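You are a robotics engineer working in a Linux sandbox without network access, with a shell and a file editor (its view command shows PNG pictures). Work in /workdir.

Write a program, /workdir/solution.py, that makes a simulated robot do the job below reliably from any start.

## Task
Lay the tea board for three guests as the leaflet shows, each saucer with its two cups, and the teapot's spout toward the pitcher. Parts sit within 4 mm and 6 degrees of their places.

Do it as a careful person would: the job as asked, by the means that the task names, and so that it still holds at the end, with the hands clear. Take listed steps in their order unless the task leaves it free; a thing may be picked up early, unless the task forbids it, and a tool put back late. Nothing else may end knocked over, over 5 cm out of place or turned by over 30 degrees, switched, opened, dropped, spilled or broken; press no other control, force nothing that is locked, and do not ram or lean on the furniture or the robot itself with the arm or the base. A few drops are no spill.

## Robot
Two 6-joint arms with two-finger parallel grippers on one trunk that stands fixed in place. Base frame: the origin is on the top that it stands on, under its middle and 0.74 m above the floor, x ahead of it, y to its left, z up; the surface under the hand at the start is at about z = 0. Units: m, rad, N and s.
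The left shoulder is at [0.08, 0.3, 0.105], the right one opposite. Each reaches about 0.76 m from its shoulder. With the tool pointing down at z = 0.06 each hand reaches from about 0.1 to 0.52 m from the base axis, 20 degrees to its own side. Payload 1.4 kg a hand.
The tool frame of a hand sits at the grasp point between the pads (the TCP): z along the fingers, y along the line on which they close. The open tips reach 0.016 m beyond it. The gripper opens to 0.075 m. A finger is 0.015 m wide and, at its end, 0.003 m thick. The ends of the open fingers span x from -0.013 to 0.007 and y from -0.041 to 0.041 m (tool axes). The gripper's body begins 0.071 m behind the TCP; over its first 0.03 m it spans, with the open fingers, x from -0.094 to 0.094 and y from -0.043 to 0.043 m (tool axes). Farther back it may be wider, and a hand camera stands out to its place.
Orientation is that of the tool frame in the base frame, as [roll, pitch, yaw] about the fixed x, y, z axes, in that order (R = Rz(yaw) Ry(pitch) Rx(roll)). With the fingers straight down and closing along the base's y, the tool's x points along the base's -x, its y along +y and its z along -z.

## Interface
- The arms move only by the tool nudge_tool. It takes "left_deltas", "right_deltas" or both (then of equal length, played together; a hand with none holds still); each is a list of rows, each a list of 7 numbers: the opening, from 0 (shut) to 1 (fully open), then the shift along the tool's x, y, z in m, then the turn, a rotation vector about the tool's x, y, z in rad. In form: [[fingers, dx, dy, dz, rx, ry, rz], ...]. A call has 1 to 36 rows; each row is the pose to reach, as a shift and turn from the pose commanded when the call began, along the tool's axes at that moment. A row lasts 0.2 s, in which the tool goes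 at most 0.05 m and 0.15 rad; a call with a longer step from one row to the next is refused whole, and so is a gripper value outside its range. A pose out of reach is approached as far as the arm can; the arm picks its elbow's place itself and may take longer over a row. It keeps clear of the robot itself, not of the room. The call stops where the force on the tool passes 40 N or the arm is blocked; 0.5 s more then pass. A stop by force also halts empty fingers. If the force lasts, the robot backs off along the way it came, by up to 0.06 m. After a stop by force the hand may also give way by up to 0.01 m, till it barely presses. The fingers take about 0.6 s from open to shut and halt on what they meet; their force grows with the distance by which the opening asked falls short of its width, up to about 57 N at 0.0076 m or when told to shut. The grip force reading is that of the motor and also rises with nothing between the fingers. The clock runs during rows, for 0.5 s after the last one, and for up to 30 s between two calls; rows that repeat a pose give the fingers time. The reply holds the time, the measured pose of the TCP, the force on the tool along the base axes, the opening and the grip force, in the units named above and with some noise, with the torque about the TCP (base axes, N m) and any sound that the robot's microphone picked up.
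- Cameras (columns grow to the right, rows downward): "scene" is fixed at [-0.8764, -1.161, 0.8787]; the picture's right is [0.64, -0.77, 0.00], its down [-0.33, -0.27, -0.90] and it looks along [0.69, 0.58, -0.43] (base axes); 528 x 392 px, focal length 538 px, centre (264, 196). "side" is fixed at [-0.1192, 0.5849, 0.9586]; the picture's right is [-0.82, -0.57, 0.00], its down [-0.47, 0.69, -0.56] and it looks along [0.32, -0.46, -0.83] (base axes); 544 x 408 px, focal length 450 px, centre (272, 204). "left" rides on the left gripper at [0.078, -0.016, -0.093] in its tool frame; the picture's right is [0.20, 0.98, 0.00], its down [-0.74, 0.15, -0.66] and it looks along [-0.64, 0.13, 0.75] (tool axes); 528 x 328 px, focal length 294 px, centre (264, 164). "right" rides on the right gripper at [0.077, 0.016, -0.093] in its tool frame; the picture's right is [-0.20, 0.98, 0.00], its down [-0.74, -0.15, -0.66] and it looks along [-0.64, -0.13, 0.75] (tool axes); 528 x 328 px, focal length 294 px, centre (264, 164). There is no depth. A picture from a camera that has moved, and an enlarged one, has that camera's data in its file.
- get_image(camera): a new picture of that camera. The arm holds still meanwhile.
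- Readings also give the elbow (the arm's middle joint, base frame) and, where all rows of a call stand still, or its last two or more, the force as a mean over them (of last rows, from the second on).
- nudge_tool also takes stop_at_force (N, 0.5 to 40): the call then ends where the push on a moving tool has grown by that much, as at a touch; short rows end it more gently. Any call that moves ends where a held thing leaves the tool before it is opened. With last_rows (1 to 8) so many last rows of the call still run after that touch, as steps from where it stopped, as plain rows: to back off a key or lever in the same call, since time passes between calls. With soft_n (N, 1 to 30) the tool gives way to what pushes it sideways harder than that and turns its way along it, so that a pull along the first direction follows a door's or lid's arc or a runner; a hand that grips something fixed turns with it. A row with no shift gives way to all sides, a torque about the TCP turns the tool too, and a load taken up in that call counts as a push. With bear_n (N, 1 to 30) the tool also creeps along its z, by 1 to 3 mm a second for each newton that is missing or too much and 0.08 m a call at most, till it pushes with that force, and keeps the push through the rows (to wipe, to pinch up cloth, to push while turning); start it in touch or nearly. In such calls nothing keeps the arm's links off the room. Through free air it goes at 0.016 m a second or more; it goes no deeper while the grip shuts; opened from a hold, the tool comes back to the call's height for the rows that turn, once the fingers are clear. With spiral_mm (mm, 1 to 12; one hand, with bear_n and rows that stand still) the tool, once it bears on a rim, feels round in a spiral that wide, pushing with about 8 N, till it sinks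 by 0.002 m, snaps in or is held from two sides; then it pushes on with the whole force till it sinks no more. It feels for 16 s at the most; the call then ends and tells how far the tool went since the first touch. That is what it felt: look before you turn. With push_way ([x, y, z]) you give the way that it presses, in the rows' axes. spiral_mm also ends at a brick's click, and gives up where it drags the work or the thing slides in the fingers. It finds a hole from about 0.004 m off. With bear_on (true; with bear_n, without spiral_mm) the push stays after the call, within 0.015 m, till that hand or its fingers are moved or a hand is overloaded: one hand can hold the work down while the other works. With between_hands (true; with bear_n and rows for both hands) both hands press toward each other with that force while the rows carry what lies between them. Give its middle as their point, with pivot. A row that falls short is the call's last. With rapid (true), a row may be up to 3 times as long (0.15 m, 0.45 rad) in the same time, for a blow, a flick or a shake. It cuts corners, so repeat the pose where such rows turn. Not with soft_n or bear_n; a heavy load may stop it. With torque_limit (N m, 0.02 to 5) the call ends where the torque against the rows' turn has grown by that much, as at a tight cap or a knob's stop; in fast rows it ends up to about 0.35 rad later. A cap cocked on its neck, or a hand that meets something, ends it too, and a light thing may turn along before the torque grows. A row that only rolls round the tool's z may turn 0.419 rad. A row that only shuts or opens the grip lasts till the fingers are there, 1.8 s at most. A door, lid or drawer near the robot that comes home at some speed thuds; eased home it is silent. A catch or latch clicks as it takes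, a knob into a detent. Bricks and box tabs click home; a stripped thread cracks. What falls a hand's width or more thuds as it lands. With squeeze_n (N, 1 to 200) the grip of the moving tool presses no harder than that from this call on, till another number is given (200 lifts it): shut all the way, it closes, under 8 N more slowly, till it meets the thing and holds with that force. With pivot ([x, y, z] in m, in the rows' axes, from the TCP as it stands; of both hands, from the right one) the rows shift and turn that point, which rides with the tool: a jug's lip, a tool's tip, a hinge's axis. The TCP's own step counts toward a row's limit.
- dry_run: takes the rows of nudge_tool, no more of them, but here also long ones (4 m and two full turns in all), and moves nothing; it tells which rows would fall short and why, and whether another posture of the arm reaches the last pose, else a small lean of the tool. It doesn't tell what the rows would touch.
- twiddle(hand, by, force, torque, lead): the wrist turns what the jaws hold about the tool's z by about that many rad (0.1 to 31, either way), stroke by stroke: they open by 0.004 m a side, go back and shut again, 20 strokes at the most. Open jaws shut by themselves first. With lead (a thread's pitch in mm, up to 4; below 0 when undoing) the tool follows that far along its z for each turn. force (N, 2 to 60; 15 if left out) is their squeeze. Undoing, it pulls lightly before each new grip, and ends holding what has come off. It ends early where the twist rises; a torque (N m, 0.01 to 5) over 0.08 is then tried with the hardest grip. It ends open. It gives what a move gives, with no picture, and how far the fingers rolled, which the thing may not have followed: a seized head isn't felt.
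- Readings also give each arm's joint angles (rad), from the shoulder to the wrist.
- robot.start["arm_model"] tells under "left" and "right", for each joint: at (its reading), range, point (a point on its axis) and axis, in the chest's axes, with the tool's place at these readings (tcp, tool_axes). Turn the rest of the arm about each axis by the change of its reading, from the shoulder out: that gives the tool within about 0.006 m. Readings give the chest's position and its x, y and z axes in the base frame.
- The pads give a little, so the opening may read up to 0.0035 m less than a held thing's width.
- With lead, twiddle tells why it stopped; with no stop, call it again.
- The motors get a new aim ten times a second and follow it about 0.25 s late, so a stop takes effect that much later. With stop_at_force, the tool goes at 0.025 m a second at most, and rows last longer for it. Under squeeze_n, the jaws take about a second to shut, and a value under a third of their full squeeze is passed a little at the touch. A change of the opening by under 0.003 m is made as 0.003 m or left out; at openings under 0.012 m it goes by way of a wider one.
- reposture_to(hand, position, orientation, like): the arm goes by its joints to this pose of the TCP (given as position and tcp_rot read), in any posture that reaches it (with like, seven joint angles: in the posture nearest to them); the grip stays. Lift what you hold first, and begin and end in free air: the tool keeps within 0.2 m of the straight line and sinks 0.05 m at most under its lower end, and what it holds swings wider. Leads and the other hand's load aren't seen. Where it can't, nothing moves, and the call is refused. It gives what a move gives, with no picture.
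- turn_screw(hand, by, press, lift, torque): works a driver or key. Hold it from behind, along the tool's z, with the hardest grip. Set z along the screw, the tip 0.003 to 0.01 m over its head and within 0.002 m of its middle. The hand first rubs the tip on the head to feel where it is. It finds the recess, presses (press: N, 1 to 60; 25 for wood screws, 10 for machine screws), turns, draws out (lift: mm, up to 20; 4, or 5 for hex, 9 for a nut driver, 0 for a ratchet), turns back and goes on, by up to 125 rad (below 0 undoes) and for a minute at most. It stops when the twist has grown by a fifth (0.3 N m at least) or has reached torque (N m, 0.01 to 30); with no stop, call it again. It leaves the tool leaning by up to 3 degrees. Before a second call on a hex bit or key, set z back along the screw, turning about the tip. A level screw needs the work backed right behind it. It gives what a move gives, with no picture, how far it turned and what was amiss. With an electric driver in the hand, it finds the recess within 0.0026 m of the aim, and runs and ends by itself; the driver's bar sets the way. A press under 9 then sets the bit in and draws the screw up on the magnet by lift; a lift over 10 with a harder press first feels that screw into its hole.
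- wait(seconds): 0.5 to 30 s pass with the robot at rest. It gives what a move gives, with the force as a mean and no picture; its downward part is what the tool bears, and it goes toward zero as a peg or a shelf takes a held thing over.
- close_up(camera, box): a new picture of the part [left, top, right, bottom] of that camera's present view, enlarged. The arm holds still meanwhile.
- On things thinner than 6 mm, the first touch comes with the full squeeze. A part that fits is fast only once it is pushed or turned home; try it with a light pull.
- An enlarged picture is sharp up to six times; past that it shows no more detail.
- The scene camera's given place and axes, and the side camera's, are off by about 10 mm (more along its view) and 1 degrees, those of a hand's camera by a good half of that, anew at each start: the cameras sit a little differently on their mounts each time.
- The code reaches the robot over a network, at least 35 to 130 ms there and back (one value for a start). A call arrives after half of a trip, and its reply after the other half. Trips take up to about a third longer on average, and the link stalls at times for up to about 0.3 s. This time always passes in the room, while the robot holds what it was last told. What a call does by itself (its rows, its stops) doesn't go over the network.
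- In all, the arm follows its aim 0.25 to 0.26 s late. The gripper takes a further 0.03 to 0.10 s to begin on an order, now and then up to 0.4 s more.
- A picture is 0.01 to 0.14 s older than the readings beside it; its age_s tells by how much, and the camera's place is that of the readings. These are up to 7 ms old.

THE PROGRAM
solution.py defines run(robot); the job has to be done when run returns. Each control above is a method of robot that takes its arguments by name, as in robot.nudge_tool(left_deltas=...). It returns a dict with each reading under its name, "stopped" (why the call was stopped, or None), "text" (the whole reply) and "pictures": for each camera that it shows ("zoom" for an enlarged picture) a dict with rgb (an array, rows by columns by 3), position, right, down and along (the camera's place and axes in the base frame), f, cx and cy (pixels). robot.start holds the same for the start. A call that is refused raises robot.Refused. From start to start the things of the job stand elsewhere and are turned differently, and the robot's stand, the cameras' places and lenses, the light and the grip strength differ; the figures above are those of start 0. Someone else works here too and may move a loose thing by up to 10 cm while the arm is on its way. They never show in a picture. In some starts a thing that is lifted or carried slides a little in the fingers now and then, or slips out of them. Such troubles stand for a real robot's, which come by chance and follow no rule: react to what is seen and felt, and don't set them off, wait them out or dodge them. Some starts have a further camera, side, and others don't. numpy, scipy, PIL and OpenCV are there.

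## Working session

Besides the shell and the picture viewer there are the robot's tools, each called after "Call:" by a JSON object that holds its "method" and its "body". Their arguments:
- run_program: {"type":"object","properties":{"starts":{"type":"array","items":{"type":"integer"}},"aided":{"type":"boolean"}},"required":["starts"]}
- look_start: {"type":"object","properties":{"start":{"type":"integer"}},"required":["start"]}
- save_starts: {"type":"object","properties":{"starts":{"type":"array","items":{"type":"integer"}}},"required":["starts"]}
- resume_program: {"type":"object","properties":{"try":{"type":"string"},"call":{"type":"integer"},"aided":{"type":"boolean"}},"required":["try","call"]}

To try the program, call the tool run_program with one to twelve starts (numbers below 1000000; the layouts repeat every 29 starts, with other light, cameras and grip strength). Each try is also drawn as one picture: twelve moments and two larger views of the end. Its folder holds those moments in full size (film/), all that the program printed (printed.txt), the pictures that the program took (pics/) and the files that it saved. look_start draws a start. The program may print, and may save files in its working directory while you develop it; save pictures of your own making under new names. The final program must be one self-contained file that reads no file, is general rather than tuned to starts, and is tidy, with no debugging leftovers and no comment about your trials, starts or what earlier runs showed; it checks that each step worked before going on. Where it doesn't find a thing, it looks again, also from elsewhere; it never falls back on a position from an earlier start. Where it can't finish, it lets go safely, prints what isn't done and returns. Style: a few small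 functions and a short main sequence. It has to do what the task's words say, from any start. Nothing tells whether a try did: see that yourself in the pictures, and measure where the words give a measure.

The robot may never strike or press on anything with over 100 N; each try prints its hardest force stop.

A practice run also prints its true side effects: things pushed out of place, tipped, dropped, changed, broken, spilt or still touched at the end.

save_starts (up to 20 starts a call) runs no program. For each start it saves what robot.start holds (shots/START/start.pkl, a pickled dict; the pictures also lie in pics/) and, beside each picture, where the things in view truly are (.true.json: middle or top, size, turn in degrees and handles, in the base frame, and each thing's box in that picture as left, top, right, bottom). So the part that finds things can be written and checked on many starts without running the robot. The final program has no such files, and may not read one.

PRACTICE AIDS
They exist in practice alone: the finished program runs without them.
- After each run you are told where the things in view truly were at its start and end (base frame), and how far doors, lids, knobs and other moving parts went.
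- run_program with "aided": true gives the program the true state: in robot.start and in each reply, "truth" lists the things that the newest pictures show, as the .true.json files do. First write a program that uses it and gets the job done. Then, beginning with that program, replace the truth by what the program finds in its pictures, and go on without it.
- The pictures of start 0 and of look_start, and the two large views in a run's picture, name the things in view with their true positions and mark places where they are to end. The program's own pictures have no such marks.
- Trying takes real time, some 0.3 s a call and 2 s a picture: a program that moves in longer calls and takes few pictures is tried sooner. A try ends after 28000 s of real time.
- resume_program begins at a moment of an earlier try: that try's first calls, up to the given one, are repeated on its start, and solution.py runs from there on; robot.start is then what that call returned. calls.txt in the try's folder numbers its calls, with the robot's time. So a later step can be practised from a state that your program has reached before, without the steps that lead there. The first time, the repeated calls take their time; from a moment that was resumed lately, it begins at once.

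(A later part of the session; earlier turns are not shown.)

```bash
cd /workdir/dev; cat src/p6*
```

```text
# ---------------------------------------------------------------- the things

@dataclass
class Kind:
    """How a part is held and seated (mm), and what looks alike in it."""
    width: float = 0      # between the fingers
    depth: float = 0      # how far it sinks into its seat
    holds: tuple = ()     # where the fingertips take it as it rests, best first: (along its length, height)
    lean: float = 0       # by how many degrees the fingers may be out of level as they take it
    sides: int = 24       # from how many sides it can be taken
    ways: int = 1         # in how many turns it looks and fits alike; 0 for any
    faces: int = 1        # how many turns can be mistaken for one another
    drop: float = 0       # how far above its seat it is let go
    stick: float = 0      # for what rests lying: how far its middle is from its foot
    hollows: tuple = ()   # where fingertips can drag it: (along its length, height)
    squeeze: float = 20   # how hard it is held (N)

    @cached_property
    def rest(self):
        """Its pose when it rests on the table at the origin."""
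        return shift(z=6 * MM) @ spin(Y_AXIS, -np.pi / 2) @ shift(z=-self.stick * MM) if self.stick else np.eye(4)

    @cached_property
    def turns(self):
        """The turns that can be mistaken for one another, along its own axes."""
        return inv(self.rest) @ spin(Z_AXIS, np.linspace(0, 2 * np.pi, self.faces, endpoint=False)) @ self.rest

    @cached_property
    def alike(self):
        """The turns that make no difference."""
        return spin(Z_AXIS, np.linspace(0, 2 * np.pi, self.ways or 1, endpoint=False))

    @property
    def open_gap(self):
        return min((self.width + (11 if self.stick else 16)) * MM, FULL_GAP)

    @property
    def free_gap(self):
        return min((self.width + (24 if self.stick else 14)) * MM, FULL_GAP)

    def grips(self, leans=(0,)):
        """The hand's poses on it and their drawbacks. Those in one column hold it alike."""
        tilt, turn = np.arange(-45, 71, 5) * DEG, np.linspace(0, 2 * np.pi, self.sides, endpoint=False)[:, None]
        slide, tips = np.transpose(self.holds)[..., None, None] * MM
        lean = np.reshape(leans, (-1, 1, 1, 1, 1)) * self.lean * DEG
        height = np.maximum(tips, 1.2 * MM + (self.open_gap / 2 + 3 * MM) * np.abs(np.sin(lean)))
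        height = height + 6.7 * MM * np.cos(tilt) + 6 * MM * np.abs(np.sin(tilt))
        grips = flat(slide, 0, height, turn) @ spin(X_AXIS, lean) @ spin(Y_AXIS, np.pi - tilt) @ inv(PINCH)
        grips = self.alike[:, None, None, None] @ inv(self.rest) @ grips
        drawback = 10 * np.abs(slide - slide[0]) + 0.6 * (tips > tips[0]) + 4 * np.abs(lean)
        rows = len(leans) * (self.ways or self.sides)
        return grips.reshape(rows, -1, 4, 4), np.broadcast_to(drawback, grips.shape[:-2]).reshape(rows, -1)

    def clasps(self, shape):
        """The ways to take it along each of its axes when it has toppled: (its kind as taken that way, grips)."""
        around = spin(X_AXIS, [[0], [np.pi]]) @ spin(Y_AXIS, np.arange(0, 360, 10) * DEG) @ inv(PINCH)
        slide, tips = np.array(self.holds[0]) * MM
        turns = np.linspace(0, np.pi, self.sides // 2, endpoint=False)[:, None, None]
        usual = inv(self.rest) @ flat(slide, 0, tips + 5 * MM, turns) @ around
        crosswise, endwise = spin(Z_AXIS, np.pi / 2) @ usual, shift(*shape.middle) @ spin(X_AXIS, np.pi / 2) @ around
        length, _, height = (shape.high - shape.low) / MM
        ways = [(self.width, usual), (height, endwise)] + [(length, crosswise)] * (self.sides == 2)
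        return [(replace(self, width=width), grips.reshape(-1, 4, 4)) for width, grips in ways if width < 68]

    def presses(self):
        """The poses of a shut hand whose tips are just over the floor of a hollow."""
        turn, lean, tilt = np.mgrid[0:360:15, -30:31:15, -30:61:10].reshape(3, -1, 1) * DEG
        x, floor = np.reshape(self.hollows, (-1, 2)).T * MM
        height = floor + 1 * MM + 5.5 * MM * np.abs(np.sin(tilt)) + 2.6 * MM * np.abs(np.sin(lean))
        presses = flat(x, 0, height, turn) @ spin(X_AXIS, lean) @ spin(Y_AXIS, np.pi - tilt) @ inv(TIP)
        return (inv(self.rest) @ presses).reshape(-1, 4, 4)


FULL_GAP = 0.075
PINCH, TIP = shift(z=9 * MM), shift(0.6 * MM, 0, 15.7 * MM)
KINDS = {
    "board": Kind(faces=2),
    "pan": Kind(58, 17, ((0, 21), (25, 21)), lean=6, sides=2, ways=2, hollows=((0, 3.4),), squeeze=40),
    "grate": Kind(58, 6, ((0, 7.5), (25, 7.5)), lean=5, sides=2, ways=2, hollows=((0, 13),), squeeze=40),
    "teapot": Kind(52, 4.5, ((0, 51), (0, 54)), faces=6),
    "infuser": Kind(52, 38, ((0, 39), (0, 41)), ways=0),
    "lid": Kind(14, 7, ((0, 20), (0, 24)), ways=0),
    "pitcher": Kind(57, 5, ((0, 52), (0, 59)), faces=10),
    "strainer": Kind(58, 7, ((0, 9), (0, 13)), ways=0, hollows=((0, 3.3),)),
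    "block": Kind(30, 11, ((0, 35), (16, 35), (0, 43)), lean=14, sides=2, ways=2, squeeze=45),
    "scoop": Kind(12, 40, ((24, 2.5), (7, 2.5), (33, 2.5), (-5, 2.5)), lean=16, sides=2, faces=2, drop=22, stick=69, hollows=((0, 12),)),
    "brush": Kind(12, 40, ((3, 2.5), (-14, 2.5)), lean=16, sides=2, ways=4, faces=2, drop=22, stick=48, hollows=((0, 12),)),
    "saucer": Kind(50, 4.5, ((0, 6.5), (-22, 6.5), (22, 6.5)), lean=5, sides=2, faces=2,
                   hollows=((22, 9.2), (-27, 9.2)), squeeze=40),
    "aroma cup": Kind(31, 5, ((0, 37), (0, 44)), lean=10, ways=0),
    "tasting cup": Kind(46, 5, ((0, 20), (0, 24)), ways=0, hollows=((0, 7),)),
}
IN_FINGERS = np.array([1.2 * MM, 0.5 * MM, 1.2 * MM, 1.2 * DEG, 2.5 * DEG, 1.2 * DEG])
ON_TABLE = np.array([1.2 * MM, 1.2 * MM, 0, 0, 0, 2.5 * DEG])
ON_SEAT, FALLEN = spread(1 * MM, 1.2 * DEG), spread(1.2 * MM, 2.5 * DEG)
IN_SEAT = np.array([0.4 * MM, 0.4 * MM, 0.2 * MM, 0.2 * DEG, 0.2 * DEG, 1 * DEG])


class Thing(Frame):
    """A part with its pose, and the seat on another part where it belongs."""

    def __init__(self, filter, name, colour, support=None, seat=None):
        super().__init__(filter, np.eye(4), np.zeros(6))
        self.name, self.colour, self.support, self.seat = name, colour, support, seat
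        model = next(key for key in SHAPES if name.endswith(key))
        self.shape, self.tinted, self.kind = SHAPES[model], TINTED.get(model, SHAPES[model]), KINDS[model]
        self.known = self.placed = self.held = self.fallen = False
        self.seen_at = None

    @property
    def target(self):
        return self.support.pose @ self.seat

    @property
    def middle(self):
        return moved(self.pose, self.shape.middle[None])[0]

    @property
    def up(self):
        """Where the side points that is on top when it rests."""
        ups = (self.pose @ self.kind.alike @ inv(self.kind.rest))[:, :3, 2]
        return ups[ups[:, 2].argmax()]

    @property
    def toppled(self):
        return self.parent is None and self.up[2] < np.cos(25 * DEG)

    @property
    def way_up(self):
        """How far it has to rise to be clear of what it stands on or in."""
        return 0.015 + (self.kind.depth * MM if self.parent else 0.02 * self.fallen)

    def fits(self, allowance=1.0, height=0.0):
        """Whether it is in its seat, or that high over it."""
        miss = np.abs(step_of(inv(self.target @ shift(z=height)) @ self.pose))
        lifted = miss[2] + miss[3:5] @ self.shape.foot[::-1]
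        errors = np.hypot(*miss[:2]), lifted, np.hypot(*miss[3:5]), miss[5] * (self.kind.ways > 0)
        return (errors < allowance * spread(2.8 * MM, 3.5 * DEG)[1:5]).all()

    def is_seated(self, allowance=1.0):
        return self.known and self.parent is self.support and self.fits(allowance)

    def play(self):
        """The covariance of a small chance shift, as far as what bears it lets it go."""
        if self.held:
            return about(inv(self.local) @ PINCH, IN_FINGERS)
        if self.parent:
            return about(np.eye(4), IN_SEAT if self.placed else ON_SEAT)
        if self.fallen:
            return about(shift(*self.shape.middle), FALLEN * np.r_[[1] * 5, self.kind.ways > 0])
        return about(inv(self.kind.rest), ON_TABLE * np.r_[[1] * 5, self.kind.ways > 0])

    def turn(self, turn):
        """Takes it to be turned another way."""
        self.local = self.local @ turn
        self.filter.replace(self.span, adjoint(inv(turn)) @ np.eye(len(self.filter.cov))[self.span])

    def hold(self, hand, level, grip):
        """Fixes it to a hand that has taken it near the grip `level`, which is like `grip`, and has squared it."""
        miss = step_of(inv(self.pose @ level @ PINCH) @ hand.pose @ PINCH) * [1, 0, 1, 0, 1, 0]
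        self.parent, self.local = hand, PINCH @ inv(grip @ PINCH @ pose_of(miss))
        self.held, self.placed, self.fallen = True, False, False
        self.filter.reset(self.span, self.play())

    def release(self, support):
        """Leaves it on its support, or else on the table."""
        pose, self.held = self.pose, False
        if support:
            self.bed()
        elif self.lie_at(pose, FALLEN).up[2] > np.cos(10 * DEG):
            self.rest_at(pose, ON_TABLE)

    def rest_at(self, pose, sigma):
        """Takes it to rest on the table, near a pose."""
        spot = max(pose @ self.kind.alike @ inv(self.kind.rest), key=lambda spot: spot[2, 2].round(3))
        self.parent, self.local, self.fallen = None, flat(*spot[:2, 3], 0, heading(spot)) @ self.kind.rest, False
        sigma = sigma * np.r_[[1] * 5, self.kind.ways > 0] + spread(0.2 * MM, 0.002)
        self.filter.reset(self.span, about(inv(self.kind.rest), sigma))
        return self

    def lie_at(self, pose, sigma):
        """Takes it to have fallen, and to lie on anything, near a pose."""
        self.parent, self.local, self.fallen = None, pose, True
        self.filter.reset(self.span, about(inv(pose) @ shift(*self.middle), sigma))
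        return self

    def bed(self):
        """Takes it to lie in its seat; a round seat leaves it its turn."""
        turn = heading(inv(self.target) @ self.pose) * (self.kind.sides > 2)
        self.parent, self.local = self.support, self.seat @ spin(Z_AXIS, turn)
        self.filter.reset(self.span, about(np.eye(4), 1.6 * IN_SEAT))

    def lose(self):
        self.seen_at = self.local = self.pose
        self.parent, self.known, self.placed, self.held = None, False, False, False


def table_setting(filter):
    """The board and its parts, in the leaflet's order."""
    things = {"board": Thing(filter, "board", RED)}

    def add(name, colour, support, x=0.0, y=0.0, z=0.0, yaw=0.0):
        things[name] = Thing(filter, name, colour, things[support], flat(x * MM, y * MM, z * MM, yaw * DEG))

    add("pan", GREY, "board", 42, 25, 8, -90)
    add("grate", YELLOW, "pan", z=23.7)
    add("teapot", RED, "grate", z=13)
    add("infuser", GREY, "teapot", z=22.8)
    add("lid", RED, "infuser", z=41)
    add("pitcher", YELLOW, "board", 42, -118, 20, 90)
    add("strainer", RED, "pitcher", z=58.8)
    add("block", RED, "board", 42, 140, 14)
    add("scoop", YELLOW, "block", 18, z=10, yaw=180)
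    add("brush", YELLOW, "block", -18, z=10)
    guests = (("green", GREEN, 113), ("white", GREY, 0), ("blue", BLUE, -113))
    for guest, colour, y in guests:
        add(f"{guest} saucer", colour, "board", -60, y, 20.5, -90)
    for cup, x in (("aroma cup", -27), ("tasting cup", 22)):
        for guest, colour, _ in guests:
            add(f"{guest} {cup}", colour, f"{guest} saucer", x, z=9.2)
    return things


# ---------------------------------------------------------------- seeing

CELL = 5 * MM
GROUND = np.mgrid[-0.2:0.9:CELL, -1:1:CELL, 0:1].T[0]
ANYWHERE = np.array([0.1, 0.1, 0, 0, 0, 1.0])
GUESSED = np.array([7 * MM, 7 * MM, 0, 0, 0, 0.2])
TUMBLED = np.array([6 * MM, 6 * MM, 10 * MM, 0.25, 0.25, 0.25])
TUMBLES = np.array([[spin(Z_AXIS, yaw * DEG) @ spin(Y_AXIS, tilt * DEG) @ spin(Z_AXIS, roll * DEG) for roll in (0, 90, 180, 270)]
                    for tilt in (0, 55, 90, 125, 180) for yaw in range(0, 360 if tilt % 180 else 90, 30)])
ASTRAY = np.diag(spread(2.5 * MM, 0.5 * DEG) ** 2)


def footprint(shape, pose, cell, size):
    """The shape from above, in a square picture centred on the origin."""
    mask = np.zeros((size, size), np.uint8)
    for lump in shape.lumps:
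        corners = np.round((moved(pose, lump)[:, :2] / cell + size // 2) * 16).astype(np.int32)
        cv2.fillConvexPoly(mask, cv2.convexHull(corners), 1, shift=4)
    return mask


def is_apart(point, others, distance):
    return all(np.linalg.norm((point - other)[:2]) > distance for other in others)


def from_above(view, image, level, beyond):
    """A picture of the view's size, laid onto the ground's grid at a height."""
    points = moved(view.room, GROUND + [0, 0, level])
    at = np.where(view.contains(points)[..., None], view.pixels(points), -9).astype(np.float32)
    return cv2.remap(image.astype(np.float32), at, None, cv2.INTER_LINEAR, borderValue=beyond)


class World:
    """What is known of the things, and how pictures add to it."""

    def __init__(self):
        self.filter = Filter()
        self.things = table_setting(self.filter)
        self.fixtures = [(FOOT, shift(0.06, y)) for y in (-0.3, 0.3)] + [(POLE, np.eye(4))]

    def known(self, but=None):
        return [thing for thing in self.things.values() if thing.known and thing is not but]

    def solids(self, but=None):
        return self.fixtures + [(thing.shape, thing.pose) for thing in self.known(but)]

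    def near(self, point, also):
        """The things worth a look from a point, the largest first."""
        ranges = {thing: np.linalg.norm(thing.middle - point) - thing.shape.radius for thing in self.known()}
        near = [thing for thing in sorted(ranges, key=ranges.get)[:7] if ranges[thing] < 0.2]
        return sorted((thing for thing in ranges if thing in near or thing in also), key=lambda t: -t.shape.radius)

    def top_of(self, thing):
        """The thing itself if nothing stands on it, else what has to come off first."""
        return next((self.top_of(other) for other in self.known() if other.parent is thing), thing)

    def neighbour(self, thing):
        """What has to go first to make room round a thing; parts in their seats go only for one that has fallen."""
        points = moved(thing.pose, thing.shape.skin)
        gaps = {other: other.shape.distance(moved(inv(other.pose), points)).min() for other in self.known(but=thing)
                if other.support and (thing.fallen or not other.placed)}
        return next((self.top_of(other) for other in sorted(gaps, key=gaps.get) if gaps[other] < 0.05), thing)

    def screens(self, view, thing):
        """Whatever else may hide the thing, in the camera's frame."""
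        room = view.room
        others = self.solids(but=thing) + [screen for arm, _, gap in view.stances for screen in arm.screens(gap)]
        return [(shape, room @ pose) for shape, pose in others]

    def expected(self, view, frame, shape):
        """A shape's pose in the camera's frame, and that pose's covariance."""
< truncated lines 295-304 >
...'s fitted outline has its colour, and how much of that patch spills over."""
        pose, screens = view.room @ thing.pose @ pose_of(fit.step), self.screens(view, thing)
        depth = np.linalg.norm(moved(pose, thing.shape.middle[None]))
        nearer = [(s, T) for s, T in screens if np.linalg.norm(moved(T, s.middle[None])) + s.radius / 2 < depth
                  or s is PALM or s in FINGER_SCREENS.values()]
        outline, own = view.silhouette([(thing.tinted, pose)]), view.colours == thing.colour
        inside = outline & ~view.silhouette(nearer)
        blobs = cv2.connectedComponents((own & (inside | ~view.silhouette(screens))).astype(np.uint8))[1]
        spill = np.sum(np.isin(blobs, blobs[inside & own]) & ~outline)
        return np.sum(inside & own) / (inside.sum() + 1), spill / (inside.sum() + spill + 1)

    def measure(self, view, thing):
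        """Fits the thing's edges near where it is expected; None if the view shows too little of it."""
        pose, prior = self.expected(view, thing, thing.shape)
        if not view.contains(moved(pose, thing.shape.skin)).any():
            return None
        fit = fit_edges(view, thing.shape, pose, 2 * prior, self.screens(view, thing))
        if fit:
            fit.surprise = fit.step @ np.linalg.solve(prior, fit.step)
        return fit

    def refine(self, views, thing):
        """Corrects the estimates by each view that bears them out: the count of edges and the merit in each."""
        outcome = {}
        for view in views:
            fit = self.measure(view, thing)
            telling = fit and fit.count > 16 * np.log(fit.doubt)
            outcome[view] = (fit.count, fit.hits - max(fit.surprise - 12, 0) / 150) if telling else (0, 0)
            if outcome[view][1] > 0.5:
                self.accept(view, thing, thing.shape, fit)
        return outcome

    def track(self, views, thing, anew=False):
        """Refines the thing's pose; anew, also which way it faces. True if it is seen, False if it is missed."""
        start, (same, *others) = self.filter.save(), thing.kind.turns
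        counts, merits = np.transpose(list(self.refine(views, thing).values()))
        if not counts.any():
            return None
        weights, options = np.minimum(counts, 150), [(merits, same, 0, self.filter.save())]
        doubtful = bool(counts.sum() > 60 and (anew or merits[counts > 0].min() < 0.78))
        telling = np.flatnonzero(counts > 0.4 * weights.max())
        leaders = {telling[0], telling[merits[telling].argmin()]}
        trials = [*product([same], (2.5, 6), leaders)] * doubtful + [(turn, 5, telling[0]) for turn in others] * anew
        for turn, shifts, first in trials:
            self.filter.load(start)
            thing.turn(turn)
            thing.loosen(thing.play() * shifts ** 2)
            for arm, *_ in views[0].stances:
                arm.hand.loosen(ASTRAY * (not thing.held and not views[0].anchored))
            outcome = self.refine(views[first:] + views[:first], thing)
            shown, merits = np.transpose([outcome[view] for view in views])
            options.append((merits * np.minimum(1.3 * shown / (counts + 1), 1), turn, shifts, self.filter.save()))
        scores, turned, shifts = np.transpose([(np.average(np.maximum(merits, 0.5), weights=weights), turn is not same, shifts)
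                                               for merits, turn, shifts, _ in options])
        scores[1:] *= scores[1:] > (0.7 if scores[0] > 0.55 else 0.6)
        if scores.max() < scores[turned == 0].max() + 0.03:
            scores -= turned + 0.032 * np.sqrt(shifts)
        merits, *_, state = options[scores.argmax()]
        seen = np.average(merits, weights=weights) > 0.5
        self.filter.load(state if seen else start)
        note("track", thing, seen, counts, options, scores.argmax(), start)
        views[0].anchored |= seen and not thing.held
        return bool(seen) if seen or counts.sum() > 60 else None

    def guesses(self, view, thing):
        """Spots where a patch of the thing's colour and outline lies on bare table: (score, pose in the room)."""
        own, bare = view.colours == thing.colour, view.colours == TABLE
        evidence = np.dstack([1.0 * own - bare, 2.0 * bare - 1])
        evidence[view.silhouette(self.screens(view, thing))] = 0, 0.6
        level = moved(thing.kind.rest, thing.shape.skin)[:, 2].max() * 0.6
        ground = from_above(view, evidence, level, (0, 0.3))
        _, blobs, sizes, _ = cv2.connectedComponentsWithStats((ground[..., 0] > 0).astype(np.uint8))
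        too_long = np.hypot(*sizes.T[2:4]) * CELL > 2.6 * thing.shape.radius + 0.06
        ground[too_long[blobs] & (blobs > 0), 0] = 0
        left, top, width, height = cv2.boundingRect((ground[..., 0] > 0.9).astype(np.uint8))
        if not width:
            return []
        size = int(thing.shape.radius / CELL) + 5
        box = np.s_[max(top - size, 0):top + height + size, max(left - size, 0):left + width + size]
        yaws, scores = np.arange(0, np.pi, np.pi / 16) if thing.kind.ways else [0.0], []
        for yaw in yaws:
            inside = footprint(thing.tinted, spin(Z_AXIS, yaw) @ thing.kind.rest, CELL, 2 * size + 1)
            ring = cv2.dilate(inside, np.ones((7, 7))) - cv2.dilate(inside, np.ones((3, 3)))
            fill, clear = (cv2.filter2D(ground[box][..., k], -1, mask / mask.sum(), borderType=cv2.BORDER_CONSTANT)
                           for k, mask in enumerate((inside, ring)))
            scores.append((fill > 0.1) * (fill + clear))
        best, turn = np.max(scores, 0), np.argmax(scores, 0)
        peaks = (best > 0.7) & (best == cv2.dilate(best, np.ones((size, size))))
        return [(best[i, j], flat(*GROUND[box][i, j], yaws[turn[i, j]]) @ thing.kind.rest) for i, j in np.argwhere(peaks)]

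    def patches(self, thing, views):
        """Points where the views agree on a patch of the thing's colour that nothing known explains."""
        levels, votes = np.arange(0.005, 0.14, 0.01), 0
        other_colours = [other.shape for other in self.known() if other.colour != thing.colour]
        for view in views:
            screens = [screen for screen in self.screens(view, thing) if screen[0] is not SHAPES["board"]]
            own = (view.colours == thing.colour) & ((thing.colour != RED) | (view.hues[0] > 0.3))
            evidence = 1.0 * (own & ~view.silhouette(screen for screen in screens if screen[0] not in other_colours))
            evidence -= ~own & ~view.silhouette(screens)
            votes += np.dstack([from_above(view, evidence, level, 0) for level in levels])
        blobs = ndimage.value_indices(ndimage.label(votes > 0.55 * len(views))[0], ignore_value=0).values()
        blobs = [np.c_[GROUND[i, j, :2], levels[k]][k < k.min() + 7] for i, j, k in blobs]
        blobs = [blob for blob in blobs if len(blob) > 20 and np.ptp(blob, axis=0).max() < 2.6 * thing.shape.radius + 0.09]
        return [blob.mean(0) for blob in sorted(blobs, key=len, reverse=True)[:3]]

    def clues(self, thing, views):
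        """Points at which the thing seems to stand, or where its colour shows."""
        standing = sorted(self.candidates(thing, views), key=lambda candidate: -candidate[0])
        points = [moved(inv(view.room) @ seen, thing.shape.middle[None])[0] for merit, _, view, seen in standing if merit > 0.3]
        points = (self.patches(thing, views) if thing.support else []) + points
        return [point for k, point in enumerate(points) if is_apart(point, points[:k], 0.03)]

    def try_pose(self, view, thing):
        """Fits the thing near a guessed pose: (merit, pose in the room)."""
        seen, prior = self.expected(view, thing, thing.shape)
        fit = fit_edges(view, thing.shape, seen, prior, self.screens(view, thing))
        if not fit:
            return 0.0, thing.local
        seen = seen @ pose_of(fit.step)
        shown = fit.count / (len(view.edges(thing.shape, seen, [])[0]) + 1)
        shown *= view.contains(moved(seen, thing.shape.skin)).mean()
        return fit.hits * min(1, 0.6 + 0.5 * shown), thing.local @ pose_of(fit.step)

    def verify(self, views, thing):
        """How well the views bear out the thing's pose, by its edges and its colour."""
        counts, merits = [10], [0]
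        for view in views:
            if fit := self.measure(view, thing):
                fill, spill = self.colour_match(view, thing, fit)
                counts.append(fit.count)
                merits.append(fit.hits - 0.5 * (1 - fill) - 1.3 * spill)
        return np.average(merits, weights=counts), sum(counts)

    def candidates(self, thing, views):
        """The likeliest places of the thing on the table: (merit, thing, view, pose in that camera's frame)."""
        guesses = []
        for _, pose, view in sorted(((*g, v) for v in views for g in self.guesses(v, thing)), key=lambda g: -g[0]):
            if len(guesses) < 6 and sum(np.linalg.norm((pose - other)[:3, 3]) < 0.04 for other, _ in guesses) < 2:
                guesses.append((pose, view))
        for guess, view in guesses:
            merit, pose = best_of(self.try_pose(view, thing.rest_at(guess @ turn, GUESSED)) for turn in thing.kind.turns)
            if merit > 0.45:
                yield self.verify(views, thing.rest_at(pose, GUESSED / 3))[0], thing, view, view.room @ pose

    def find(self, things, views, least=0.25):
        """Looks for the things anywhere on the table; a spot goes to the one that fits it best."""
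        found = [candidate for thing in things for candidate in self.candidates(thing, views)]
        for merit, thing, view, seen in sorted(found, key=lambda candidate: -candidate[0]):
            pose = inv(view.room) @ seen
            middle = moved(pose, thing.shape.middle[None])
            taken = any(np.linalg.norm(middle - other.middle) < 0.03 for other in self.known())
            taken |= any(shape.distance(moved(inv(place), middle)) < 3 * MM for shape, place in self.solids())
            note("find", view, thing, merit, thing.known, taken, pose)
            if merit > least and not thing.known and not taken:
                self.settle(view, thing, pose)
                shown = {other: other.contains(moved(other.room @ pose, thing.shape.skin)).sum() for other in views}
                self.refine(sorted((other for other in views if other is not view), key=shown.get, reverse=True), thing)

    def identify(self, thing, views, points):
        """Looks whether the thing stands, or lies any way at one of the points; the pose that explains most edges counts."""
        start = self.filter.save()
        self.find([thing], views, 0.35)
        merit, count = self.verify(views, thing) if thing.known else (0, 0)
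        note("fallen", thing, merit, count)
        if merit > 0.8 or not thing.support:
            return
        options = [(max(1.25 * (merit - 0.4) * count, 25), self.filter.save())]
        turns = TUMBLES[:, :4 if thing.kind.ways else 1].reshape(-1, 4, 4) @ shift(*-thing.shape.middle)
        for point, k in product(points, range(len(views))):
            self.filter.load(start)
            fits = [self.try_pose(views[k], thing.lie_at(pose, TUMBLED)) for pose in shift(*point) @ turns]
            for _ in range(4):
                pose = best_of(fits)[1]
                fits = [(merit * (other[:3, 2] @ pose[:3, 2] < 0.95), other) for merit, other in fits]
                self.filter.load(start)
                self.refine(views[k:] + views[:k], thing.lie_at(pose, TUMBLED / 2))
                thing.known, (merit, count) = True, self.verify(views, thing)
                note("fallen", thing, merit, count)
                options.append(((merit - 0.4) * count, self.filter.save()))
        self.filter.load(best_of(options)[1])

    def find_seated(self, thing, view):
        """Looks whether the view clearly shows a lost thing on its seat."""
        if thing.support and thing.support.known:
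            self.track([view], self.things["board"])
            thing.parent, thing.local = thing.support, thing.seat
            self.filter.reset(thing.span, thing.play() * 9)
            fit = self.measure(view, thing)
            if fit and fit.hits > 0.7 and self.colour_match(view, thing, fit)[0] > 0.3:
                thing.known = bool(self.track([view], thing, anew=True))
        return thing.known

    def settle(self, view, thing, pose):
        """Takes a pose that was fitted in the view as that of a thing at rest on the table."""
        thing.rest_at(pose, ANYWHERE)
        thing.known = True
        seen = view.room @ pose
        fit = fit_edges(view, thing.shape, seen, np.diag(spread(0.3 * MM, 0.005) ** 2), self.screens(view, thing))
        if fit:
            fit.pull += fit.info @ step_of(inv(thing.local) @ pose)
            self.accept(view, thing, thing.shape, fit)

    def find_leaflet(self, views):
        """Adds the leaflet as an obstacle, by the line behind the board where its white foot meets the table."""
        white = 0
        for view in views:
            paper = 1.0 * np.isin(view.colours, (GREY, BLUE)) - (view.colours == TABLE)
            white += from_above(view, paper * ~view.silhouette(self.screens(view, None)), 0, 0)
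        board = self.things["board"].pose
        x, y, _ = np.moveaxis(moved(inv(board), GROUND), -1, 0)
        behind = (np.abs(x - 0.25) < 0.15) & (np.abs(y) < 0.2)
        yaws, scores = heading(board) + np.arange(-12, 13) * DEG, []
        for yaw in yaws:
            x, y, _ = np.moveaxis(moved(spin(Z_AXIS, -yaw), np.mgrid[-50:51, -50:51, 0:1].T[0] * CELL), -1, 0)
            line = (np.abs(x) < 0.012) * (np.abs(y) < 0.24) * np.where((x > 0) & (np.abs(y) < 0.21), 1.0, -1.0)
            scores.append(cv2.filter2D(np.clip(white, -1, 1), -1, line) * behind)
        turn, i, j = np.unravel_index(np.argmax(scores), np.shape(scores))
        note("leaflet", np.max(scores))
        self.fixtures.append((LEAFLET, flat(*GROUND[i, j], yaws[turn])))

    def check_fingers(self, arm):
        """Locates the camera on its hand by the fingers that its first picture shows."""
        view = View(arm.camera, arm.camera.first, [arm])
        for side, finger in arm.fingers.items():
            pose, prior = self.expected(view, finger, FINGERS[side])
            fit = fit_edges(view, FINGERS[side], pose, prior, [(PALM, inv(arm.camera.local))])
            if fit and fit.hits > 0.5:
                self.accept(view, finger, FINGERS[side], fit)


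def fit_doubt(view, shape, pose):
    """The covariance that is left in a perfect fit, by flaws of the model and of the picture."""
    sight = shape.middle - inv(pose)[:3, 3]
    distance = np.linalg.norm(sight)
    blur = 0.15 * MM + 0.25 * distance / view.focal
    cov = np.diag(spread(blur, 1.5 * blur / shape.radius) ** 2)
    cov[:3, :3] += np.outer(sight, sight) * (blur / shape.radius) ** 2
    centre = adjoint(shift(*shape.middle))
    return centre @ cov @ centre.T
```

```bash
cd /workdir/dev; cat src/p7*; cat dry.py dry2.py
```

```text
# ---------------------------------------------------------------- the arms

ROW = np.array([0.04, 0.13])
HELD_UP = 2.3 * MM
CIRCLE = np.array([(np.cos(t), np.sin(t), np.sin(2 * t)) for t in np.arange(9) * np.pi / 4] + [(0, 0, 0)])


def length(step):
    """A step's length in rows at full speed."""
    return np.max(np.linalg.norm(step.reshape(2, 3), axis=1) / ROW)


def standoff(hand, share=1.0):
    """Where the open hand waits and looks before it comes to a pose, and where it goes from there."""
    return shift(z=0.02 * share) @ hand @ shift(0.015 * share, 0, -0.04 * share)


def eased(rows):
    """The shares of a way that is gone in about so many rows, with half steps at both ends."""
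    count = int(np.ceil(rows))
    return np.r_[(np.arange(count) + 0.5) / count, 1] if rows > 0.15 else np.ones(1)


class Arm:
    """One arm: what is known of its errors, and how it moves."""

    def __init__(self, robot, filter, side):
        self.robot, self.side, self.sign = robot, side, 1 if side == "left" else -1
        self.base = shift(0.06, 0.3 * self.sign)
        self.foot = Frame(filter, self.base, spread(7 * MM, 0.5 * DEG))
        self.chain = Chain(filter, self.foot)
        self.hand = Frame(filter, np.eye(4), spread(0.5 * MM, 0.15 * DEG), self.chain)
        self.read(robot.start)
        self.camera = Camera(filter, robot, side, spread(4 * MM, 0.5 * DEG), self.hand, self.reading)
        self.fingers = {k: Frame(filter, shift(y=k * self.gap / 2), spread(0.3 * MM, 0.003), self.hand) for k in FINGERS}
        self.opening, self.load, self.held_gap, self.tried = 0.0, None, 0.0, []

    def read(self, reply):
        axes = Rotation.from_euler("xyz", reply[self.side + "_tcp_rot"]).as_matrix()
        self.gap, self.force = reply[self.side + "_finger_gap"], np.linalg.norm(reply[self.side + "_ft_force"])
        self.stand_at(frame(reply[self.side + "_position"], axes))

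    def stand_at(self, reading):
        self.reading, self.q = reading, inverse(inv(self.base) @ reading)
        self.assume(self.q)

    def assume(self, q):
        """Moves the model to a posture. The hand's unexplained error fades with the distance."""
        if q is not self.chain.q:
            keep, hand = 0.9 * np.exp(-np.linalg.norm(q - self.chain.q) / 0.6), self.hand
            hand.filter.replace(hand.span, keep * np.eye(len(hand.filter.cov))[hand.span])
            hand.filter.cov[hand.span, hand.span] += (1 - keep ** 2) * np.diag(hand.sigma ** 2)
            hand.local = pose_of(keep * step_of(hand.local))
            self.chain.set(q)

    @property
    def pose(self):
        self.assume(self.q)
        return self.hand.pose

    def joints(self, hands):
        """The readings at which the hand truly has these poses."""
        q = inverse(inv(self.foot.pose) @ hands @ inv(self.hand.local))
        return q - self.chain.slack(q - self.chain.slack(q))

    def links(self, q):
        """Where the links and the hand truly are at these readings."""
        return self.foot.pose @ forward(q + self.chain.slack(q))

    def body(self, gap):
        """Points all over the hand, in its frame."""
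        fingers = [(FINGER_BODY + [0, gap / 2, 0]) * [1, side, 1] for side in FINGERS]
        return np.vstack([*fingers, HAND_BODY, moved(self.camera.local, CAMERA_BODY)])

    def cloud(self, q, body):
        """Points all over the forearm and the hand's body in the room, at these readings."""
        links = self.links(q)
        return np.concatenate([moved(links[..., 2, :, :], FOREARM_BODY), moved(links[..., 6, :, :], body)], -2)

    def screens(self, gap):
        """The parts of the arm that may hide things: (shape, pose)."""
        hand, links = self.hand.pose, self.foot.pose @ self.chain.links
        fingers = [(shape, hand @ shift(y=side * gap / 2)) for side, shape in FINGER_SCREENS.items()]
        return fingers + [(PALM, hand)] + [(shape, links[k]) for k, shape in LINK_SCREENS.items()]

    def look(self):
        """A new picture; its camera's place also tells where the hand has come to rest."""
        picture = self.robot.get_image(camera=self.side)["pictures"][self.side]
        self.stand_at(camera_pose(picture) @ inv(self.camera.nominal))
        return View(self.camera, picture, [self])

    def play(self, steps, **options):
        """Plays steps from where the hand is."""
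        lead = np.linspace(0, steps[0], int(length(steps[0])) + 2)[1:-1]
        rows = [[self.opening, *step] for step in (*lead, *steps)]
        try:
            reply = self.robot.nudge_tool(**{self.side + "_deltas": rows}, **options)
        except self.robot.Refused as refusal:
            raise Failed(f"a move was refused: {refusal}")
        self.read(reply)
        note("play", self, steps, options, reply)
        if self.load and (self.gap < self.held_gap - 7 * MM or "left the tool" in str(reply["stopped"])):
            self.load.lose()
            self.load = None
            raise Failed("it slipped out of the fingers")
        return reply["stopped"]

    def follow(self, *postures):
        """Goes from posture to posture by the joints."""
        poses = []
        for start, end in zip((self.q, *postures), postures):
            way = self.base @ forward(np.linspace(start, end, 400))[:, 6]
            rows = np.cumsum([length(step_of(step)) for step in inv(way[:-1]) @ way[1:]])
            poses += list(way[1:][np.searchsorted(rows, rows[-1] * eased(rows[-1]))])
        for k in range(0, len(poses), 30):
            if self.play([step_of(inv(self.reading) @ pose) for pose in poses[k:k + 30]]):
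                raise Failed("the arm was stopped on its way")

    def glide(self, hand, pace=0.5, **options):
        """Goes straight to a pose. True if nothing stopped it."""
        step = step_of(inv(self.pose) @ hand)
        return not self.play(eased(length(step) / pace)[:, None] * step, **options)

    def miss(self, hand, point):
        """How far a point of the hand is from where a pose would have it, along the room's axes."""
        back = shift(*-(hand @ point)[:3, 3])
        return step_of(back @ self.pose @ inv(back @ hand))

    def creep(self, hand, point, tolerances, tries):
        """Corrects the pose until a point of the hand is where it should be, or the hand bears on something."""
        for _ in range(tries):
            if np.linalg.norm(self.miss(hand, point) / tolerances) > 1 and self.force < 22:
                self.glide(hand)

    def lower(self, hand, point, wriggle=False):
        """Goes down to a pose, in growing circles while it is held up. True if a point of the hand gets there."""
        self.glide(hand, 0.2)
        aim, pivot = hand, shift(*(hand @ point)[:3, 3])
        for radius in (2.2 * MM, 3.5 * MM, 5 * MM)[:2 + wriggle]:
            miss = self.miss(hand, point)
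            if miss[2] > HELD_UP or wriggle:
                x, y, turn = CIRCLE.T * radius
                centre = shift(*-miss[:2] / 2, -MM * (miss[2] > HELD_UP))
                circle = shift(x, y) @ centre @ pivot @ spin(Z_AXIS, turn / 0.12) @ inv(pivot) @ aim
                self.play([step_of(step) for step in inv(aim) @ circle])
                note("circle", self, radius, miss, self.miss(hand, point))
                aim, wriggle = circle[-1], False
        arrived = self.miss(hand, point)[2] < HELD_UP
        if np.linalg.norm(self.miss(aim, point)[:3]) > HELD_UP:
            self.play([step_of(inv(aim) @ shift(z=1 * MM) @ self.pose)])
        return arrived

    def withdraw(self):
        self.glide(standoff(self.pose))

    def grip(self, gap, squeeze=20):
        self.opening = min(gap / FULL_GAP, 1.0)
        self.play(np.zeros((2, 6)), squeeze_n=squeeze)


"""dry.py layouts... : the job's logic and routes without a robot"""
import sys,time,core; from core import *; import s9
np.set_printoptions(precision=0,suppress=True,linewidth=190)
short=lambda n:"".join(w[0] for w in n.split()) if " " in n else n
tilt=lambda G:round(np.arctan2(-G[2,0],-G[2,2])/DEG)
class Dry(Job):
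    def __init__(s,W,arms,routes=True,all=False):
        s.world,s.arms,s.busy,s.cameras,s.out,s.routes,s.all,s.n=W,arms,None,[],[],routes,all,0; s.board,*s.parts=W.things.values(); core.note=s.note
        for A in arms: A.q=mirrored(A,PARK); A.gap=.075; A.load=None; A.follow=lambda *p,A=A:setattr(A,'q',p[-1])
    def note(s,tag,*a):
        if tag=='route':
            level=max(len(list(a[2](*leg))) for leg in zip(a[1],a[1][1:]))
            if level>2: s.out.append(f'tight{level}')
        if tag=='trouble': s.out.append(f'!{a[0]}'); raise Missing('stuck')
    def travel(s,arm,q):
        if s.routes: Job.travel(s,arm,q)
    def search(s,t):
        if t.seen_at is None: raise Missing(t.name)
        t.known=True; t.lie_at(t.local,FALLEN) if t.toppled and not t.kind.stick else t.rest_at(t.local,ON_TABLE)
    def free_hand(s): pass
    def advance(s,part,in_turn): s.part=part; Job.advance(s,part,in_turn)
    def drag(s,t,A,p,way): s.out.append(f'DRAG {short(t.name)} {A.side[0]} {way[:2,3]*1e3}'); t.local=way@t.local
    def take(s,t,m):
        A=m.arm; k=m.kind or t.kind; s.n+=1
        if m.spot is not None or m.cost>2.2 or s.all: s.out.append(f"{'' if t is s.part else '('+short(s.part.name)+')'}{'R-'*int(t.toppled)}{short(t.name)}{'>' if m.spot is not None else ':'}{A.side[0]}{m.cost:.1f}/{tilt(t.pose@m.pick)},{tilt((t.target if m.spot is None else m.spot)@m.grip)}")
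        A.gap=k.open_gap; s.travel(A,A.joints(standoff(t.pose@m.pick))); A.q=A.joints(shift(z=t.way_up)@t.pose@m.pick); A.gap=k.width*MM; A.load=t; t.local=inv(m.grip); t.parent=None; t.placed=t.fallen=False; s.grip=m.grip
    def put(s,A):
        t=A.load; s.travel(A,A.joints(shift(z=(t.kind.depth+15)*MM)@t.target@s.grip)); A.load=None; A.gap=t.kind.free_gap; A.q=A.joints(standoff(shift(z=t.kind.drop*MM)@t.target@s.grip)); t.parent,t.local=t.support,t.seat
    def put_aside(s,A,spot):
        t=A.load; s.travel(A,A.joints(shift(z=.02)@spot@s.grip)); A.load=None; A.gap=t.kind.free_gap; A.q=A.joints(standoff(spot@s.grip)); t.local=spot; t.release(None)
if __name__=='__main__':
    for i in map(int,sys.argv[1:]):
        W,arms=s9.world(i); t0=time.time(); job=Dry(W,arms,all=len(sys.argv)==2)
        for t in job.parts:
            if not t.known: t.known=t.placed=True; t.parent,t.local=t.support,t.seat; job.out.append('?'+t.name)
        try: job.lay()
        except Failed as e: job.out.append(f'FAILED {e}')
        print(i,round(time.time()-t0),'s',job.n,*job.out,'| views',[len(lookouts(W,arms,p)) for p in moved(job.board.pose,np.array([[0,.09,.04],[0,-.09,.04]]))],flush=True)
"""stuck cases from runs, or random toppled things on the board"""
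from dry import *; import d6,os
def why(W,arms,t):
    around=surroundings(W,t); free=Relief([(t.shape,shift(z=2*MM)@t.pose)]); print('pose',t.middle*1e3,'up',t.up*100,'x',t.pose[:3,0]*100)
    for kind,grips in t.kind.clasps(t.shape):
        print(kind.width,*[[int(np.isfinite(effort(A,t.pose@grips,kind.open_gap,t.way_up,r)).sum()) for r in(free,Relief(W.solids(but=t)),around)] for A in arms])
def finish(tag,W,arms,t):
    if os.environ.get('WHY'): why(W,arms,t)
    t0=time.time(); job=Dry(W,arms,routes=False,all=True)
    k=job.parts.index(t); job.parts=job.parts[:k+1]
    try: job.lay()
    except Failed as e: job.out.append(f'FAILED')
    print(tag,t.name,round(time.time()-t0),'s',*job.out,flush=True)
if sys.argv[1]=='runs':
    for pat in('030_start1028','030_start1032'):
        for k,job,t,V,tr in d6.searches(pat):
            if k not in('1028:606','1032:306'): continue
            core.note=lambda *a:0; W=job.world; c=np.array(tr['centre']); W.identify(t,V,[p for p in W.clues(t,V) if not is_apart(p,[c],0.08)]); finish(k,W,job.arms,t)
else:
  for seed in (range(*map(int,sys.argv[1].split(':'))) if ':' in sys.argv[1] else map(int,sys.argv[1:])):
    rng=np.random.default_rng(seed); W,arms=s9.world(seed%29); parts=list(W.things.values())[1:]
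    t=W.things[str(rng.choice(['infuser','pitcher','block','scoop','brush','lid','strainer','green aroma cup','white aroma cup','blue aroma cup','green tasting cup','white tasting cup','blue tasting cup','white saucer']))]
    for p in parts[:parts.index(t)]: p.parent,p.local,p.known,p.placed=p.support,p.seat,True,True
    relief=Relief(W.solids(but=t)); t.known=True
    lie=0 if t.name in('lid','strainer','white saucer','scoop','brush') else 63 if 'tasting' in t.name else 90
    while True:
        pose=W.things['board'].pose@flat(*rng.uniform([-.13,-.2],[.11,.2]),0,rng.uniform(0,6.3))@spin(X_AXIS,lie*DEG)@t.kind.rest@shift(*-t.shape.middle); P=moved(pose,t.shape.skin)
        pose=shift(z=(relief.heights[relief.cells(P)]-P[:,2]).max())@pose; low=moved(pose,t.shape.skin)[:,2].min()
        if low<0.042 and (low<0.003 or relief.heights[relief.cells(pose@[*t.shape.middle,1])]>low-.006): break
    t.lie_at(pose,FALLEN); finish(f"{seed} {(inv(W.things['board'].pose)@[*t.middle,1])[:3]*1e3}",W,arms,t)
```

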